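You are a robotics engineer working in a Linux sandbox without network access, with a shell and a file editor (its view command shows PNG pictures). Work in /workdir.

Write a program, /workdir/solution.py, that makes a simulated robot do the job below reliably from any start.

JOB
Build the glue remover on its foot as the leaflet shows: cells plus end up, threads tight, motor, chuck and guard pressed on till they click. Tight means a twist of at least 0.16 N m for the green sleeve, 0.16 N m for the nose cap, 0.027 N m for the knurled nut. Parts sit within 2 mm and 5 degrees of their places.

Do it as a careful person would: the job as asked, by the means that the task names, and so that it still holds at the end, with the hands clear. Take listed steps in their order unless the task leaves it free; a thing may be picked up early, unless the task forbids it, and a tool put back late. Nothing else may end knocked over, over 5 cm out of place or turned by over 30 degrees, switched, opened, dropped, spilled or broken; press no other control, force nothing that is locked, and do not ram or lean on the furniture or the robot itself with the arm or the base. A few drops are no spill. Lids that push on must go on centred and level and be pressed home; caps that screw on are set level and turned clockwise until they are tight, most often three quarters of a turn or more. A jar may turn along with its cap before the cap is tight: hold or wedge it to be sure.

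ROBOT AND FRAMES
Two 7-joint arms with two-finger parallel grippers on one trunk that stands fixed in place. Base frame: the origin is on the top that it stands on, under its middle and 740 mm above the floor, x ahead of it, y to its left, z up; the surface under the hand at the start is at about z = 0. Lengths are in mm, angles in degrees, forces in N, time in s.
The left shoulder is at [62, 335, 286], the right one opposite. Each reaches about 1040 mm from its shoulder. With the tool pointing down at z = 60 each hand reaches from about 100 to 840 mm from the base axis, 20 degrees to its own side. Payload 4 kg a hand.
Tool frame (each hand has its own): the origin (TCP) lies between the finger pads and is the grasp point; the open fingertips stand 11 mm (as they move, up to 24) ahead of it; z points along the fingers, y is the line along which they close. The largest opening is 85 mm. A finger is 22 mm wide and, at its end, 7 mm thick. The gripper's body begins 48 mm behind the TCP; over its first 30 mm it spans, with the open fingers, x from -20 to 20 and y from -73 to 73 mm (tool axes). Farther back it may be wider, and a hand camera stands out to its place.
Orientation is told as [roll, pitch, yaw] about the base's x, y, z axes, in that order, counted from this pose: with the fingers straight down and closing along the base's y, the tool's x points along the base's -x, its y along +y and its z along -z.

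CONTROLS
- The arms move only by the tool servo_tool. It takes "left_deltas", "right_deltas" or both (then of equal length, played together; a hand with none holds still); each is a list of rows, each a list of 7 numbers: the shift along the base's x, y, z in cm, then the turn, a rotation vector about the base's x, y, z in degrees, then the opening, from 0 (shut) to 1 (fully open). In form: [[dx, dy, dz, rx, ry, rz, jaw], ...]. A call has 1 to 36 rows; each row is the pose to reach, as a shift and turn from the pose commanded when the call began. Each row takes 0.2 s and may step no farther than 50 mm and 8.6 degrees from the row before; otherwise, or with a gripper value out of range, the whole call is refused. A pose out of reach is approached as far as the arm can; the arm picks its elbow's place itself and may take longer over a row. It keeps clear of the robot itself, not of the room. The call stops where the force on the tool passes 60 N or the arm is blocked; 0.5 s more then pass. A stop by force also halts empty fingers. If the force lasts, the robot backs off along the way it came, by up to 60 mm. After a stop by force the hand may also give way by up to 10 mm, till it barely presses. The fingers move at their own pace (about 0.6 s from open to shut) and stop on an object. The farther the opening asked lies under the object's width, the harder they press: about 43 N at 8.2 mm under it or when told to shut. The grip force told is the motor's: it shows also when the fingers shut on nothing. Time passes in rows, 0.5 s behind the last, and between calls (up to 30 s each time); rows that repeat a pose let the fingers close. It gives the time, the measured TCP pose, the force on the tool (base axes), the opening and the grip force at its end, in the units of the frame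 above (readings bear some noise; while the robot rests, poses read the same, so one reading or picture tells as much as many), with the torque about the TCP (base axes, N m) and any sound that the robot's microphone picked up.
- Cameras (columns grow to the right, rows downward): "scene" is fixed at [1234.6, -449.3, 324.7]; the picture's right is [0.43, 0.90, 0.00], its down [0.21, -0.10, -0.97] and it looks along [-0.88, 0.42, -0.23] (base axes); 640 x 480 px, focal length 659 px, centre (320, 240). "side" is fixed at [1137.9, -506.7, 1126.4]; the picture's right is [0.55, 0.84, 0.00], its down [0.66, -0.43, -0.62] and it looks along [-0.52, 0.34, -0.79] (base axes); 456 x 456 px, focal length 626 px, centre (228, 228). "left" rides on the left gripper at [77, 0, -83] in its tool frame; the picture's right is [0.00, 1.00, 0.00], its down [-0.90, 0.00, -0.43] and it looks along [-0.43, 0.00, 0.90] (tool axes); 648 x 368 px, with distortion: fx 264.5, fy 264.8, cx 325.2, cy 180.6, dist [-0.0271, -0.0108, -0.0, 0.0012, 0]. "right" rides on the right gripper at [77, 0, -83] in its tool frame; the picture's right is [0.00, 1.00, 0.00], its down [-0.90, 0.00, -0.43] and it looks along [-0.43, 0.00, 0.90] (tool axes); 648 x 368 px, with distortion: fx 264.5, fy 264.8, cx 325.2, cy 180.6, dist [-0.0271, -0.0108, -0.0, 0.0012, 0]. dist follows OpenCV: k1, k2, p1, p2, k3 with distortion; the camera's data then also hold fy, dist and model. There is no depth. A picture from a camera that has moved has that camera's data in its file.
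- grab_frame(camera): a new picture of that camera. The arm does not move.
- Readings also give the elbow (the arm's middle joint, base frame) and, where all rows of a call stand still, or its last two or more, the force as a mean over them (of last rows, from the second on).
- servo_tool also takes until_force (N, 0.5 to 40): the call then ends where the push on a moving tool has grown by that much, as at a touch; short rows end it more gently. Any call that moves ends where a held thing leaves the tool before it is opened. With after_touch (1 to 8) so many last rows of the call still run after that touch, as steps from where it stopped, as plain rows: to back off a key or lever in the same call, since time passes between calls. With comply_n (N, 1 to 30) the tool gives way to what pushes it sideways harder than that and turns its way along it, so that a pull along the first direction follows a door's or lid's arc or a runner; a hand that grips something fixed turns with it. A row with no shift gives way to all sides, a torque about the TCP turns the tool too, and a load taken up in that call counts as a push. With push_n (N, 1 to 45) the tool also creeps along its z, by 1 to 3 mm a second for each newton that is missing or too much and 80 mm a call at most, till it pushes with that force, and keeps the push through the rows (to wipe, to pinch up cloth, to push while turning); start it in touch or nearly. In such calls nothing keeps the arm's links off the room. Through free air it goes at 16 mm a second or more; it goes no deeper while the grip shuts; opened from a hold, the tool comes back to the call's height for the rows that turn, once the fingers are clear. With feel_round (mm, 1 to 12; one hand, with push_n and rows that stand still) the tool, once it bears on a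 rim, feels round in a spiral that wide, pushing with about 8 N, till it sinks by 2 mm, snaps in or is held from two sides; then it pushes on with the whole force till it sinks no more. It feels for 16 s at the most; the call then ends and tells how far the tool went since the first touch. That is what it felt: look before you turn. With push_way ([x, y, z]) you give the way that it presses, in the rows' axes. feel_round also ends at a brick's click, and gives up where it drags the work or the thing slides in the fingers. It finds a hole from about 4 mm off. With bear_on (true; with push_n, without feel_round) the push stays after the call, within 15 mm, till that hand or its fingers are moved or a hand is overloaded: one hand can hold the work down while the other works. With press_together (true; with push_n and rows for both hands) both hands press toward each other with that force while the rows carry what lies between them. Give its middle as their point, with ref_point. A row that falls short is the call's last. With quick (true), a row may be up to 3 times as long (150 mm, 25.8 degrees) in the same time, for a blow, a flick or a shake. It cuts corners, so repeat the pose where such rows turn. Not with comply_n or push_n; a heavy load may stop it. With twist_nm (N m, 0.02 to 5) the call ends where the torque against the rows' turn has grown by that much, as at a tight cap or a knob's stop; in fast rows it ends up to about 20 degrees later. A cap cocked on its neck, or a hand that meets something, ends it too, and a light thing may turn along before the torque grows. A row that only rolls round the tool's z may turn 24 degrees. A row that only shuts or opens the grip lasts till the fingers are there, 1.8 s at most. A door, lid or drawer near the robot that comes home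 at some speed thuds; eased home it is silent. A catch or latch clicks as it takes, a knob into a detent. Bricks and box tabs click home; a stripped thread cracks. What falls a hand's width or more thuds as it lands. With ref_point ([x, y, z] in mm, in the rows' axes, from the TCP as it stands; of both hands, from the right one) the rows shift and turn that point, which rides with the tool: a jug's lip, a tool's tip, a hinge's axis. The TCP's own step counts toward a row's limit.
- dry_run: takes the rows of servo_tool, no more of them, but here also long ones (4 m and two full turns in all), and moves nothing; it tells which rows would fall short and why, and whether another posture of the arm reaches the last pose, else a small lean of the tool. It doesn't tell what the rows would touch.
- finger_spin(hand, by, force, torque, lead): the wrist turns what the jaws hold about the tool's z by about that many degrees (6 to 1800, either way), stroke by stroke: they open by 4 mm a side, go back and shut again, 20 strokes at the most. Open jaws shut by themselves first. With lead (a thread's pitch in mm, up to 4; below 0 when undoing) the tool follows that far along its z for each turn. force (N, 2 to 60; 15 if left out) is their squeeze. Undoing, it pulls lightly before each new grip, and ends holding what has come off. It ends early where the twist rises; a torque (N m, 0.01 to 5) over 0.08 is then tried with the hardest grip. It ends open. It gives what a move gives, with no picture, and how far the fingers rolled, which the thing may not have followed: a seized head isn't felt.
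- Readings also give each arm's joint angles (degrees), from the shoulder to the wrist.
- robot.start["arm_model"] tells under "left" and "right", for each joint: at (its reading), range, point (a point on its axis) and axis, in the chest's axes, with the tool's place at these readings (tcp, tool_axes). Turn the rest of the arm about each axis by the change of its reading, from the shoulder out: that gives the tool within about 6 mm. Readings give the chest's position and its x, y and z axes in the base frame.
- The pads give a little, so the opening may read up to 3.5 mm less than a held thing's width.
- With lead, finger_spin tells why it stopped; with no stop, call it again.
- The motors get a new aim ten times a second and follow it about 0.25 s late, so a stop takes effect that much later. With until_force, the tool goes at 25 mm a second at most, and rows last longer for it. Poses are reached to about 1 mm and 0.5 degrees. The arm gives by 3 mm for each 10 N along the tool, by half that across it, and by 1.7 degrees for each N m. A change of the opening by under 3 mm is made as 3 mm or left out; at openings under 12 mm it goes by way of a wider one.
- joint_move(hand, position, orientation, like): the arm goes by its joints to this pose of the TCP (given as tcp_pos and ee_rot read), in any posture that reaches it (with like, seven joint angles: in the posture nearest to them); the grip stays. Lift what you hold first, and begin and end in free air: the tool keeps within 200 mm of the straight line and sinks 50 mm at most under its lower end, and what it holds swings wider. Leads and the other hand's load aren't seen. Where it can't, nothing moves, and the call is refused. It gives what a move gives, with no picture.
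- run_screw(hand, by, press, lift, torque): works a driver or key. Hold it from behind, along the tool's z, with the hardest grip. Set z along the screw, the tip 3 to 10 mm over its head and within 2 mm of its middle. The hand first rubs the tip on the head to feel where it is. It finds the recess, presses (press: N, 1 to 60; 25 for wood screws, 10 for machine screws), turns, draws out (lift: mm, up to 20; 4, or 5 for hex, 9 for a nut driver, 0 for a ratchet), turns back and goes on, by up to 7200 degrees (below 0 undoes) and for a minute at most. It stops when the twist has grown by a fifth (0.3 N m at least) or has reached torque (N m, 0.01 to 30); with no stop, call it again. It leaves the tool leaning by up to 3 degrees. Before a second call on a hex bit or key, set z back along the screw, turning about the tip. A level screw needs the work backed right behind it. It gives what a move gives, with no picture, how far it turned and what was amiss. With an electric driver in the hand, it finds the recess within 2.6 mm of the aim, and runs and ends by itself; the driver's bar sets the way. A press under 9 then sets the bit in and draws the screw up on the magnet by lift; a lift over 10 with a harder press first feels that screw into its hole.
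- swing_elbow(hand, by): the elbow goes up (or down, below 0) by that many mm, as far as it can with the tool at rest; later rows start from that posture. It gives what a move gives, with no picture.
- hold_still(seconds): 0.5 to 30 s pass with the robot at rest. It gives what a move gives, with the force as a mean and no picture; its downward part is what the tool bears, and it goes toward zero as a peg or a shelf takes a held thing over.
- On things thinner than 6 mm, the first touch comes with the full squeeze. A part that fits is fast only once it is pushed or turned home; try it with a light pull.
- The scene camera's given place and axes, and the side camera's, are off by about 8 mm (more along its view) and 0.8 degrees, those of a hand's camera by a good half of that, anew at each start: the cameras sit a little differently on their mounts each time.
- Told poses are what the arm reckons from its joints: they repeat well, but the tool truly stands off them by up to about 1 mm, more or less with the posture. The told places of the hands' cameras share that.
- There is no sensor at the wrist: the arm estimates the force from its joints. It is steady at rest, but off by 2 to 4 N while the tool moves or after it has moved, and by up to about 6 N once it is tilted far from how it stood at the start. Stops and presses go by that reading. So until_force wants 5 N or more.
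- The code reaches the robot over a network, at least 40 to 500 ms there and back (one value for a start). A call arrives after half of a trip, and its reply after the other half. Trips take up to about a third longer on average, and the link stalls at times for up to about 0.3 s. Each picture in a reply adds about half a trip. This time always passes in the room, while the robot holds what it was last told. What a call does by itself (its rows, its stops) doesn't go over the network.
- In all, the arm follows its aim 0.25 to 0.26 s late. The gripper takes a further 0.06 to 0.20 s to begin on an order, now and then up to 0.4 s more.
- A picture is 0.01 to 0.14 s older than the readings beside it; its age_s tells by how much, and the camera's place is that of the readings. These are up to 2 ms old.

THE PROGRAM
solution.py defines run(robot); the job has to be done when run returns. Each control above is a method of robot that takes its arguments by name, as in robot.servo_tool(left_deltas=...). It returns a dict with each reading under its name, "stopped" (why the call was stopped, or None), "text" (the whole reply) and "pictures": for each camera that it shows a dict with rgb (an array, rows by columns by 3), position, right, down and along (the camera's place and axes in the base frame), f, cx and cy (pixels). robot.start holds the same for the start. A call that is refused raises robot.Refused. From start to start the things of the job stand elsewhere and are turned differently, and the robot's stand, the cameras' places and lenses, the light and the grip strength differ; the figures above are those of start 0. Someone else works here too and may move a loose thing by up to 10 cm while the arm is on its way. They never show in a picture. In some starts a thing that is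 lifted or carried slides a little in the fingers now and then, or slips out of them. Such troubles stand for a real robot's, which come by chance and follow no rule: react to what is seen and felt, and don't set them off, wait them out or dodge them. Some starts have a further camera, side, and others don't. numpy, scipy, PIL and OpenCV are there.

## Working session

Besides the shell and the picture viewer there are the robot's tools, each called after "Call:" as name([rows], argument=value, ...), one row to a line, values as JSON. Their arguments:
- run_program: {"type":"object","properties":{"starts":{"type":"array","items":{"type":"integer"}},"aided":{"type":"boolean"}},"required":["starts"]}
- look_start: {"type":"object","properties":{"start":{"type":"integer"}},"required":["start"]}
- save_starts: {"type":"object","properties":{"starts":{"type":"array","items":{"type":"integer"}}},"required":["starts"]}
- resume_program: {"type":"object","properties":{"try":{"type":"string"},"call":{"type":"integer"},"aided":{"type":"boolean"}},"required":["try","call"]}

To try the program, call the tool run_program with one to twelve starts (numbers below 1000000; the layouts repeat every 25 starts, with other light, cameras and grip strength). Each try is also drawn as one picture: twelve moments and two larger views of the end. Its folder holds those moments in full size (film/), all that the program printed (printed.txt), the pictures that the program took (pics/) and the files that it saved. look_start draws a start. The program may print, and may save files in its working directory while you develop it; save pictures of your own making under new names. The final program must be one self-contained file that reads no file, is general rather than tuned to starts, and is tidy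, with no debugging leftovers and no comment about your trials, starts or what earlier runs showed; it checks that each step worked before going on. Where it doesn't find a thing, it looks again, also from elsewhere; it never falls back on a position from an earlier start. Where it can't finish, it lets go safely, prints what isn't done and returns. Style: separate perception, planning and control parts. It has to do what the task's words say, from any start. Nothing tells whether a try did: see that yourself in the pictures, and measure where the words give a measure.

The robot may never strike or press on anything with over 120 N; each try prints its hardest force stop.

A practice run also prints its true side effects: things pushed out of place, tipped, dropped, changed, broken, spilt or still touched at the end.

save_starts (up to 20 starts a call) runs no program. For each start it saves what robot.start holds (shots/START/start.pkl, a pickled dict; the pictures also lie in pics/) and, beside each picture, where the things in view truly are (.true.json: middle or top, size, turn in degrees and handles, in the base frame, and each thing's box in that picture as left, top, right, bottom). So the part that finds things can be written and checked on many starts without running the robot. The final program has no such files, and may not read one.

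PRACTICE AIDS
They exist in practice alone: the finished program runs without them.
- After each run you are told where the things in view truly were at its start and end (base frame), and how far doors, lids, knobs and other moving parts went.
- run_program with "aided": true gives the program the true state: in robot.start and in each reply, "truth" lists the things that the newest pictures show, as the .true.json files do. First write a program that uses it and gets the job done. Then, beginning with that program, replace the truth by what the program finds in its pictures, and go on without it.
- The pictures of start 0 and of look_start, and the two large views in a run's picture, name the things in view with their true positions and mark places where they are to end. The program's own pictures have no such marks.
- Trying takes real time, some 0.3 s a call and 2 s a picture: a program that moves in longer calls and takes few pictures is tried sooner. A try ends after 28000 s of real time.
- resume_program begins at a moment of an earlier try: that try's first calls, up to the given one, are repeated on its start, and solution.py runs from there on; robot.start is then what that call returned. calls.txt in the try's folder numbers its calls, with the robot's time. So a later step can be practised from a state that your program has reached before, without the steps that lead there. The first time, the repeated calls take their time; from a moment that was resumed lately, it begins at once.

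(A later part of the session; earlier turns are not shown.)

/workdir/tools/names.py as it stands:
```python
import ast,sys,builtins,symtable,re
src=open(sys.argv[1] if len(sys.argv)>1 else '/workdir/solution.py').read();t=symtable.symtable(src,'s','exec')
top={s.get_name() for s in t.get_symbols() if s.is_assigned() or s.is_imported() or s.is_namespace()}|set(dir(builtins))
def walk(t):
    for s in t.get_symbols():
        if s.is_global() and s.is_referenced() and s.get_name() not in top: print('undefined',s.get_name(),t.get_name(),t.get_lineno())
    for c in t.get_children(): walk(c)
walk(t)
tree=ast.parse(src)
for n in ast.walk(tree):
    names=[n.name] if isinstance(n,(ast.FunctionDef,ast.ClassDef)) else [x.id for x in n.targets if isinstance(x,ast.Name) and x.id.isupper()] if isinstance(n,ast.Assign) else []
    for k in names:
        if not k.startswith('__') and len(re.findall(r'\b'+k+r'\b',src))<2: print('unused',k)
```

```bash
cd /workdir; ls; wc -l src/*.py
```

```text
exp
keep
pics
runs
shots
solution.py
src
start0
tools
v
    11 src/00_head.py
   106 src/10_geometry.py
   189 src/20_shapes.py
   156 src/25_parts.py
   347 src/30_vision.py
   267 src/35_search.py
   269 src/40_scene.py
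   207 src/50_kinematics.py
    39 src/60_planning.py
   290 src/62_grasps.py
   143 src/70_control.py
   278 src/80_looking.py
   323 src/85_handling.py
   228 src/90_job.py
  2853 total
```

```bash
cd /workdir && cat tools/b.sh; cat tools/build.py; tools/b.sh && python3 tools/names.py
```

```text
#!/bin/sh
# dev build; with args RUN PARTINDEX [UNTIL] [NTH]: embeds the state saved there and prints the call to resume from
cd /workdir
if [ -n "$1" ]; then python3 - "$@" <<'PY'
import sys,pickle;sys.path.insert(0,'tools')
from rl import rundir
d=rundir(sys.argv[1]);f=open(d+'/states.pkl','rb');S=[]
while True:
    try:S.append(pickle.load(f))
    except EOFError:break
n,k,s=[e for e in S if e[1]==int(sys.argv[2])][int(sys.argv[4]) if len(sys.argv)>4 else 0]
open('/tmp/resume.py','w').write('RESUME=%r\n'%((n,s,int(sys.argv[3]) if len(sys.argv)>3 else 12),));print(d,'call',n)
PY
python3 tools/build.py /tmp/resume.py exp/log.py exp/trace.py $EXP
else python3 tools/build.py exp/log.py exp/trace.py $EXP; fi
import sys,glob
# build.py [extra files...]: src + extras -> solution.py
def source(extra=()): return '\n\n\n'.join(open(f).read().strip('\n') for f in sorted(glob.glob('/workdir/src/*.py'))+list(extra))+'\n'
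if __name__=='__main__':
    s=source(sys.argv[1:]);compile(s,'solution.py','exec');open('/workdir/solution.py','w').write(s);print(len(s.split('\n')),'lines')
3004 lines
undefined RESUMES run 2989
undefined experiment lambda 2999
```

```bash
cd /workdir && cat src/85_handling.py
```

```text
# ======================================================================================
# Control: taking, placing and fastening parts
# ======================================================================================

class Fitter:
    """Handles one part at a time with the crew's working arm."""

    # How the aim at a seat changes from try to try: a keyed part is turned, any other is shifted.
    TWISTS = [upright((0, 0, 0), yaw) for yaw in (0, 0, 6, -6)]
    SHIFTS = [Pose(), Pose()] + [Pose(turn(Z * yaw) @ X * 1.5) for yaw in (0, 120, 240)]
    LEEWAYS = (0.6, 2.1, 3.6)

    def __init__(self, crew):
        self.crew, self.scene = crew, crew.scene
        self.part = self.held = self.carry = self.origin = None
        self.clicked, self.turned = set(), dict.fromkeys(PARTS, 0.0)
        self.misses, self.regrips, self.slid = 0, 0, np.zeros(3)

    @property
    def arm(self):
        return self.crew.arm

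    @property
    def load(self):
        return np.r_[self.held(self.part.shape.middle), self.part.shape.reach]

    @property
    def leeway(self):
        """The room that the hand is to have at a part. It varies with the misses, so that they aren't repeated."""
        return self.LEEWAYS[self.misses % 3]

    def _grips(self, width):
        return max(width - 4.0, 1.0) < self.arm.width < width + 2.0

    def _approach(self, tool):
        """Move down to a pose in free air."""
        stopped = self.arm.move(tool, step=5, until_force=9)
        if stopped and norm(self.arm.pose.p - tool.p) > 3:
            raise Setback("the hand was stopped on its way down: %s" % stopped)

    def take(self, part, carry):
        """Pick a part up as planned, and learn how it sits in the fingers."""
        arm, scene = self.crew.use(carry.side), self.scene
        self.crew.go([carry.above])
        arm.grip(carry.opening[0])
        pose = scene.loose[part]
        others = scene.near(pose.p, part)
        self.misses += 1
        self._approach((pose @ carry.grasp).shifted(Z * 22))
        view, wobble = arm.look(), 1.0 * (part.stand is not None)
        freedom = [0.15 if part.slender else 1.0, 1.2, 0.2, wobble, 0, 1.0 * lies(pose)]
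        pose = refine([view], part.shape, pose, freedom, level_axes(view.tool), others)
        if rating([view], part.shape, pose, others) < (0.05 if part.slender else 0.17):
            raise Setback("the %s is no longer where it was" % part.name)
        tool = pose @ carry.grasp
        if carry.opening[0] < carry.width + 10:
            arm.move(tool.shifted(Z * 18))
            arm.align(np.zeros(3), tool.p)
            tool = arm.aim.shifted(Z * (tool.p - arm.pose.p)[2])
        if carry.by_touch:
            arm.move(tool.shifted(Z * 4), step=3, until_force=7)
            if not arm.sink(13, 0.8, 5) or arm.pose.p[2] > tool.p[2] + 3.5:
                raise Setback("the fingertips didn't come to rest beside the %s" % part.name)
            pose = pose.shifted(Z * (arm.pose.p[2] - fingertip(arm.width) + fingertip(carry.width) - tool.p[2]))
        elif arm.move(tool, step=3, until_force=7):
            if arm.pose.p[2] > tool.p[2] + 2.0:
                raise Setback("the fingers met something above the %s" % part.name)
            arm.move(arm.aim.shifted(Z * 0.7))
        width = arm.grip(0)
        if not self._grips(carry.width):
            arm.grip(carry.opening[0])
            if width < 1.0 and self.misses % 3 == 0:
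                scene.rule_out(part, pose)
            raise Setback("the fingers shut to %.1f mm on the %s" % (width, part.name))
        self.part, self.carry, self.origin, self.misses = part, carry, pose, 0
        self.held = fit_gripped(arm.look(), part, pose, others)
        scene.forget(part)
        scene.ruled_out.clear()
        arm.move(arm.aim.shifted(Z * 8), step=2)
        arm.move(arm.aim.shifted(Z * (arm.chain.pose(carry.above).p - arm.aim.p)[2]), step=12)
        self._check_hold()

    def _check_hold(self, view=None):
        """Make sure that the part is still in the fingers, and with a picture, where."""
        if self.arm.said("left the tool"):
            self.arm.grip(0)
        if not self._grips(self.carry.width):
            part, self.part = self.part, None
            self.scene.last_seen[part] = self.arm.pose(self.held(part.shape.middle))
            raise Setback("the %s slipped out of the fingers" % part.name)
        if view is not None:
            self.held = fit_held(view, self.part, self.held)

    def _let_go(self, opening):
        self.part = None
        self.arm.grip(opening)
        self.arm.move(self.arm.aim.shifted(Z * 30), step=6)

    def set_down(self, pose, over, opening):
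        """Put the held part down at a pose, coming from the posture over."""
        arm, part = self.arm, self.part
        self.crew.go([over], self.load)
        self._check_hold(arm.look())
        self._approach((pose @ self.held.inv()).shifted(Z * 5))
        arm.sink(13, 1.0, 5)
        self._check_hold()
        placed = pose.shifted((arm.pose(self.held.p) - pose.p) * [1, 1, 0])
        self._let_go(opening)
        self.scene.loose[part] = placed

    def insert(self):
        """Bring the held part to its seat, feel it in and let go."""
        arm, scene, part, carry, heights = self.arm, self.scene, self.part, self.carry, self.part.heights
        turned = upright((0, 0, 0), carry.goal.yaw - scene.seat(part, 0).yaw)
        top = scene.tower_top()
        self.crew.go([carry.over], self.load)
        arm.snapped = False
        for change in self.TWISTS if part.keyed else self.SHIFTS:
            self._check_hold()
            arm.move(scene.seat(part, top + 22) @ turned @ self.held.inv(), step=8, rest=1)
            view, gripped = arm.look(), self.held
            self._check_hold(view)
            if self.regrips < 2 and (norm(self.held.p - gripped.p) > 2.5 or angle_between(self.held.axis, gripped.axis) > 3.5):
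                self.regrips += 1
                raise Setback("the %s has slid in the fingers and has to be taken anew" % part.name)
            error = scene.misplacement(view, others=[(part.shape, view.tool @ self.held)])
            seat = (scene.seat(part, heights.lodged) @ turned @ change).shifted(error)
            if self.crew.obstacles(arm).hand_gap([seat.shifted(Z * 2 - error) @ self.held.inv()],
                                                 hand_boxes(carry.width, carry.width)) <= 0:
                raise Setback("the %s has slid too far in the fingers" % part.name)
            start = seat.shifted(Z * (top + (18 if part.slender else 4) - heights.lodged))
            self._approach(start @ self.held.inv())
            if part.guide:
                self._thread_over(scene.top_of(NAMED[part.guide]) + error, seat.p)
            if self._feel_in(seat):
                self._let_go(carry.opening[1])
                self._listen(part)
                scene.built[part], self.regrips = scene.seat(part, heights.lodged) @ turned, 0
                return
        raise Setback("the %s doesn't go in" % part.name)

    def _thread_over(self, tip, seat):
        """Lower the held part over the tip of its guide, which may lean, and then in line with its seat."""
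        for target, depth in ((tip, 20), (seat, 16)):
            self.arm.align(self.held.p, target)
            if self.arm.sink(depth, 2.0, 6):
                break

    def _feel_in(self, seat):
        """Lower the held part along its seat's axis, past whatever it catches on. Tells whether it got in."""
        arm, part, heights = self.arm, self.part, self.part.heights

        def height():
            self._check_hold()
            return arm.pose(self.held.p)[2] - seat.p[2] + heights.lodged

        def astray():
            return norm((arm.pose(self.held.p) - seat.p)[:2]) > 5.5

        if height() > heights.entry + 7:
            arm.align(self.held.p, seat.p)
            if arm.sink(height() - heights.entry - 3, 1.5 if part.slender else 4.0, 6) and part.slender:
                # The camera can't tell how far a rod has slid out of the fingers, but the early touch does.
                self.held = self.held @ Pose(Z * (heights.entry - 1 - height()))
                arm.move(arm.aim.shifted(Z * 4), step=2, rest=1)
        arm.align(self.held.p, seat.p)
        rest_force = arm.force[2]
        for _ in range(6):
            arm.sink(height() - heights.seat + 3, 1.0 if height() < heights.seat + 22 else 2.0, 6)
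            touched = height()
            arm.push(rest_force + 8)
            if part.keyed and height() > max(heights.caught, touched - 1.5):
                about = arm.pose(self.held.p)
                arm.push(rest_force + 7, [arm.aim.turned(turn(Z * angle), about) for angle in (2, 4, 2, 0, -2, -4, -2, 0, 0)])
            if height() > max(heights.caught, touched - 1.5) and not astray():
                arm.push(rest_force + 9, feel_round=2.5)
            if heights.seat - 6 < height() < heights.caught and not astray():
                return True
            if height() > touched - 1.5 or height() < heights.caught or astray():
                break
        self._draw_out(self.scene.tower_top() + 8 - height())
        return False

    def _draw_out(self, lift):
        """Lift the held part straight up, though the arm may be pressing it to one side."""
        arm = self.arm
        place = arm.pose(self.held.p)
        arm.move(arm.aim.shifted(Arm.GIVE * arm.force * [1, 1, 0] + Z * 7), step=2, rest=1)
        arm.align(self.held.p, place)
        self._check_hold()
        arm.move(arm.aim.shifted(Z * (lift - 7)), step=3)

    def slide_block(self, slide, grips):
        """Take the parts block by its sides and slide it. Tells whether an arm could get at it."""
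        choice = plan_stand([tool for tool, _ in grips], 60, self.crew.workers(), 40)
        if choice is None:
            return False
        side, index, posture = choice
        arm, (tool, opening) = self.crew.use(side), grips[index]
        self.crew.go([posture])
        arm.grip(opening)
        self._approach(tool)
        if abs(arm.grip(0) - 2 * BLOCK.high[1]) < 4:
            arm.move(arm.aim.shifted(slide), step=2, until_force=12)
        moved = (arm.pose.p - tool.p) * [1, 1, 0]
        self.slid = self.slid + moved
        self.scene.move_block(self.scene.block.shifted(moved))
        arm.grip(opening)
        arm.move(arm.aim.shifted(Z * 40), step=8)
        return True

    def recover(self):
        """After a setback: put back what the hand holds, or else put it down where it is, and clear the hand."""
        for put_away in (self._put_back, self._put_down):
            try:
                if self.part is not None:
                    self._check_hold()
                    put_away()
            except Setback as setback:
                print("While putting a part away:", setback)
        self.crew.rise()

    def _put_back(self):
        self.set_down(self.origin, self.carry.above, self.carry.opening[0])

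    def _put_down(self):
        self.arm.sink(400, 5.0, 6)
        self.scene.last_seen[self.part] = self.arm.pose(self.held(self.part.shape.middle))
        self._let_go(self.carry.opening[0])

    def _stand_at(self, poses, opening, elbow_room):
        """Bring the hand down to just over one of these upright poses at the tower. Gives that pose."""
        scene = self.scene
        choice = plan_stand(poses, scene.tower_top() + 55 - poses[0].p[2], self.crew.workers(), elbow_room)
        if choice is None:
            raise Setback("no arm reaches the tower from above")
        side, index, posture = choice
        on_foot = scene.foot.inv() @ poses[index]
        arm = self.crew.use(side)
        self.crew.go([posture])
        arm.grip(opening)
        tool = (scene.foot @ on_foot).shifted(scene.misplacement(arm.look()))
        self._approach(tool.shifted(Z * 5))
        arm.align(np.zeros(3), tool.p)
        return tool

    def _stand_over(self, part, tips, width, opening, elbow_room):
        """Bring the upright hand to a built part, the fingertips at a height on it. Gives the tool's pose there."""
        p = self.scene.built[part](Z * tips) + Z * fingertip(width)
        return self._stand_at([Pose(p, turn(Z * yaw) @ TOOL_DOWN) for yaw in range(0, 360, 30)], opening, elbow_room)

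    def click(self, part):
        """Press on a built part with the fingertips, ever harder, until it snaps in. Gives the last force."""
        height, opening = part.fastening
        tool = self._stand_over(part, height, opening, opening, 40)
        arm, path = self.arm, []
        arm.snapped, rest_force = False, arm.force[2]
        if not arm.sink(12, 1.0, 5) and not arm.snapped:
            raise Setback("the fingertips didn't meet the %s" % part.name)
        while not arm.snapped and arm.force[2] - rest_force < 50 and len(path) < 24:
            path.append(arm.aim)
            if arm.play([arm.aim.shifted((tool.p - arm.pose.p) * [0.7, 0.7, 0] - Z * 2.0)] * 3):
                break
        pressed = arm.force[2] - rest_force
        arm.play(path[::-2] + [tool.shifted(Z * lift) for lift in (4, 15, 30)])
        self._listen(part)
        return pressed

    def _listen(self, part):
        if self.arm.snapped and isinstance(part.fastening, Click):
            self.clicked.add(part)

    def screw(self, part):
        """Run a built part down its thread and tighten it. Tells whether the torque was reached."""
        thread = part.fastening
        tool = self._stand_over(part, thread.tips, 2 * part.radius, 2 * part.radius + 12, 90)
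        arm, stops = self.arm, 0
        arm.sink(arm.pose.p[2] - tool.p[2], 2.0, 8)
        for _ in range(6):
            rolled, tight = arm.spin(540, thread)
            self.turned[part] += rolled
            stops = stops + 1 if tight else 0
            if stops == 2:
                break
        if stops == 2 and thread.play:
            self._straighten_stack(part)
        arm.move(arm.aim.shifted(Z * 30), step=6)
        return stops == 2

    def _straighten_stack(self, part):
        """Turn a tightened part back with the loose stack that went along, which gives way long before the thread."""
        arm, thread = self.arm, part.fastening
        arm.grip(2 * part.radius - 1.5)
        arm.move(arm.aim.turned(turn(Z * thread.play)), turn_step=0.75, rest=2)
        arm.grip(2 * part.radius + 8)

    def unscrew(self, part):
        """Back a part off a thread on which it has jammed, and set it level on the thread's start."""
        thread = part.fastening
        tool = self._stand_over(part, thread.tips, 2 * part.radius, 2 * part.radius + 12, 90)
        arm = self.arm
        arm.sink(arm.pose.p[2] - tool.p[2], 2.0, 8)
        arm.spin(-min(self.turned[part] + 120, 1200), thread._replace(torque=3 * thread.torque))
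        self.turned[part] = 0.0
        arm.grip(0)
        arm.push(arm.force[2] + 6)
        arm.grip(2 * part.radius + 12)
        arm.move(arm.aim.shifted(Z * 30), step=6)

    def square_up(self):
        """Centre the loose stack on the cells between the fingers, from two sides, and press it down."""
        scene, width = self.scene, 2 * NAMED["contact bridge"].radius
        p = scene.foot(Z * (max(51.0, scene.tower_top() - 62) + fingertip(width)))
        for yaws in ((0, 180), (90, 270)):
            tool = self._stand_at([Pose(p, turn(Z * (scene.foot.yaw + yaw)) @ TOOL_DOWN) for yaw in yaws], Arm.OPEN, 40)
            arm = self.arm
            arm.move(tool, step=3, until_force=8)
            for opening in (64, 52, 0):
                arm.grip(opening)
            about = arm.aim.p
            arm.push(arm.force[2] + 7, [arm.aim.turned(turn(Z * angle), about) for angle in (0, 3, 0, -3, 0, 0, 0)])
            arm.grip(width + 14)
            arm.move(arm.aim.shifted(Z * 30), step=6)
```

```bash
cd /workdir && cat src/90_job.py; cat src/00_head.py
```

```text
# ======================================================================================
# The job
# ======================================================================================

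class Job:
    """Builds the parts in their order, and checks each before going on."""

    SETBACKS_IN_A_ROW, SETBACKS_IN_ALL = 15, 60
    TOWER_ROOM = 92.0
    STACK, SLEEVE = PARTS[2:6], NAMED["green sleeve"]

    def __init__(self, robot):
        self.robot, self.done, self.in_doubt = robot, [], False
        self.setbacks = self.dead_ends = 0
        self.crew = Crew(robot)
        self.scene, self.fitter = self.crew.scene, Fitter(self.crew)

    def attempt(self, step):
        """Repeat a step until it passes without a setback."""
        allowed = min(self.setbacks + self.SETBACKS_IN_A_ROW, self.SETBACKS_IN_ALL)
        while self.setbacks < allowed:
            try:
                return step()
            except (Setback, self.robot.Refused) as setback:
                print("Setback:", setback)
                self.setbacks, self.in_doubt = self.setbacks + (3 if isinstance(setback, Lost) else 1), True
                self.fitter.recover()
        raise Setback("too many setbacks")

    def work(self):
        self.attempt(self.crew.use)
        self.attempt(self.crew.survey)
        self.attempt(self.clear_round_foot)
        while len(self.done) < len(PARTS):
            self.attempt(self.build_next)

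    def build_next(self):
        if self.in_doubt:
            self.review()
        part = PARTS[len(self.done)]
        if part not in self.scene.built:
            self.place(part)
            if not self.lodged(part):
                raise Setback("the %s doesn't sit right" % part.name)
        if isinstance(part.fastening, Click):
            self.click_home(part)
        elif isinstance(part.fastening, Thread):
            self.screw_tight(part)
        self.done.append(part)
        self.dead_ends = 0

    # ---- moving parts

    def clear_round_foot(self):
        """Move late parts away from the foot, where the growing tower would keep the hand from them."""
        def crowds(part):
            return part in self.scene.loose and not part.stand \
                and norm((self.scene.loose[part](part.shape.middle) - self.scene.foot.p)[:2]) < self.TOWER_ROOM

        self.crew.trace_strays(PARTS)
        for part in PARTS[PARTS.index(NAMED["motor"]):]:
            if crowds(part) and self.crew.examine(part) and crowds(part):
                self.move_aside(part)

    def find(self, part):
        """Find a part. One that is nowhere to be seen may have rolled into the sleeve, which is then tipped out."""
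        try:
            self.crew.find(part)
        except Lost:
            sleeve = self.SLEEVE
            if part.radius < sleeve.radius - 5 and self.crew.examine(sleeve):
                self.scene.last_seen[part] = self.scene.loose[sleeve](sleeve.shape.middle)
                self.move_aside(sleeve, on_end=True)
            raise

    def move_aside(self, part, on_end=False):
        for leeway in dict.fromkeys((self.fitter.leeway, Fitter.LEEWAYS[0])):
            carry = plan_set_down(self.scene, part, self.crew.workers(part), leeway, on_end)
            if carry is not None:
                self.fitter.take(part, carry)
                self.fitter.set_down(carry.goal, carry.over, carry.opening[1])
                return True
        return False

    def place(self, part):
        """Bring a part to its seat, by way of handier spots if need be."""
        for detours in range(6):
            self.find(part)
            carry, to_seat = plan_toward_seat(self.scene, part, self.crew.workers(part), self.fitter.leeway,
                                              detours == 0 and not part.stand)
            if carry is None:
                self.make_room(part)
                continue
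            self.fitter.take(part, carry)
            if to_seat:
                return self.fitter.insert()
            self.fitter.set_down(carry.goal, carry.over, carry.opening[1])
        raise Setback("the %s can't be brought to its seat" % part.name)

    def make_room(self, part):
        """Move the parts block or the nearest loose neighbour away from a part."""
        plan = self.scene.block and plan_block_slide(self.scene, part, self.crew.workers(part), self.fitter.slid)
        if plan and self.fitter.slide_block(*plan):
            return
        centre = self.scene.loose[part](part.shape.middle)
        gaps = {other: norm(pose(other.shape.points) - centre).min() - part.shape.reach
                for other, pose in self.scene.loose.items() if other is not part and not other.stand}
        for other in sorted(gaps, key=gaps.get):
            if gaps[other] < 40 and self.crew.examine(other) and self.move_aside(other):
                return
        self.fitter.misses, self.dead_ends = 0, self.dead_ends + 1
        if self.dead_ends % 4 == 0 and part in self.scene.loose:
            self.scene.rule_out(part, self.scene.loose[part])
        raise Setback("there is no way to take hold of the %s" % part.name)

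    # ---- checking and fastening

    def sits(self, part, height, margin):
        """Look whether a built part is level and centred, and at most a margin over this height."""
        if part not in self.scene.built or not self.crew.inspect(part):
            return False
        pose, seat = self.scene.built[part], self.scene.foot @ Pose([part.offset, 0, height])
        if pose.p[2] > seat.p[2] + margin or norm((pose.p - seat.p)[:2]) > (3.2 if part.slender else 2.4) \
                or slope_of(pose) > (2.4 if part.radius > 12 else 4.8):
            return False
        self.scene.built[part] = Pose([*pose.p[:2], seat.p[2]], pose.R)
        return True

    def lodged(self, part):
        heights = part.heights
        if part.fastening:
            return self.sits(part, heights.lodged, max(heights.caught + 0.7 - heights.lodged, 2.0)) \
                and (part is not self.SLEEVE or self.stack_stands())
        return self.sits(part, heights.seat, 1.6 if part.flat else 3.0)

    def stack_stands(self):
        """Look whether the top of the loose stack still shows in the sleeve."""
        top = self.STACK[-1]
        pose = self.scene.built.get(top)
        if pose is None or not self.crew.inspect(top):
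            return False
        self.scene.built[top] = pose
        return True

    def fixed(self, part):
        """Whether a part has clicked in or is on its thread, so that it must not be pulled at."""
        return part in self.fitter.clicked or self.fitter.turned[part] > 0

    def click_home(self, part):
        pressed = 0.0 if part in self.fitter.clicked else self.fitter.click(part)
        margin = 2.5 if part in self.fitter.clicked else 1.0 if pressed > 45 else 0.0
        if not self.sits(part, part.heights.seat, margin):
            raise Setback("the %s hasn't clicked home" % part.name)

    def screw_tight(self, part):
        tight = self.fitter.screw(part)
        run_down = self.fitter.turned[part] > 750
        if tight and self.sits(part, part.heights.seat, 2.6 if run_down else 1.3):
            return
        if tight and not run_down and part in self.scene.built:
            self.fitter.unscrew(part)
        raise Setback("the %s isn't screwed down tight" % part.name)

    def review(self):
        """After a setback: check the tower from the top down, and take off what doesn't sit right."""
        scene, part = self.scene, PARTS[len(self.done)]
        self.crew.trace_strays(PARTS[len(self.done) + 1:])
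        at_tower = part not in scene.loose and norm((scene.last_seen.get(part, np.zeros(3)) - scene.foot.p)[:2]) < 45
        if part in scene.built or at_tower or self.fixed(part):
            if self.verify(part):
                self.in_doubt = False
                return
        elif part in scene.loose and scene.on_tower(part, scene.loose[part]):
            self.take_off(part)
        while self.done and self.exposed(self.done[-1]) and not self.verify(self.done[-1]):
            pass
        self.in_doubt = False

    def exposed(self, part):
        """Whether a part on top of the tower could have been knocked off its seat."""
        return part.fastening is None or part in self.STACK

    def verify(self, part):
        """Whether the topmost part sits right, or can be made to. If not, it is taken off the tower."""
        scene = self.scene
        for squared in (False, True):
            scene.built.setdefault(part, scene.seat(part, part.heights.lodged))
            if self.lodged(part):
                return True
            if squared or part not in self.STACK or not (part in self.done or part in scene.built):
                break
            scene.built.setdefault(part, scene.seat(part, part.heights.lodged))
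            self.fitter.square_up()
        if self.fixed(part) and (part in scene.built or part not in self.STACK):
            raise Setback("the %s is fastened but out of line" % part.name)
        self.fitter.clicked.discard(part)
        if part in self.done:
            self.done.remove(part)
        if part in scene.built:
            scene.loose[part] = scene.built.pop(part)
        self.take_off(part)
        return False

    def take_off(self, part):
        self.find(part)
        if self.scene.on_tower(part, self.scene.loose[part]) and not self.move_aside(part):
            raise Setback("the %s can't be taken off the tower" % part.name)

    def stand_clear(self):
        self.fitter.recover()
        self.crew.arm.grip(Arm.OPEN)
        self.crew.park(self.crew.arm)


def run(robot):
    job = None
    try:
        job = Job(robot)
        job.work()
    except (Setback, robot.Refused) as setback:
        print("Giving up:", setback)
    if job is not None:
        try:
            job.stand_clear()
        except (Setback, robot.Refused) as setback:
            print("The arm could not be parked:", setback)
    left = PARTS[len(job.done) if job else 0:]
    print("Not built: " + ", ".join(part.name for part in left) if left else "The glue remover is built.")
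"""Builds the glue remover on its foot. Lengths are in mm, angles in degrees, forces in N."""

import itertools
from collections import namedtuple

import cv2
import numpy as np
from scipy.ndimage import gaussian_filter1d
from scipy.optimize import least_squares
from scipy.spatial import cKDTree
from scipy.spatial.transform import Rotation
```

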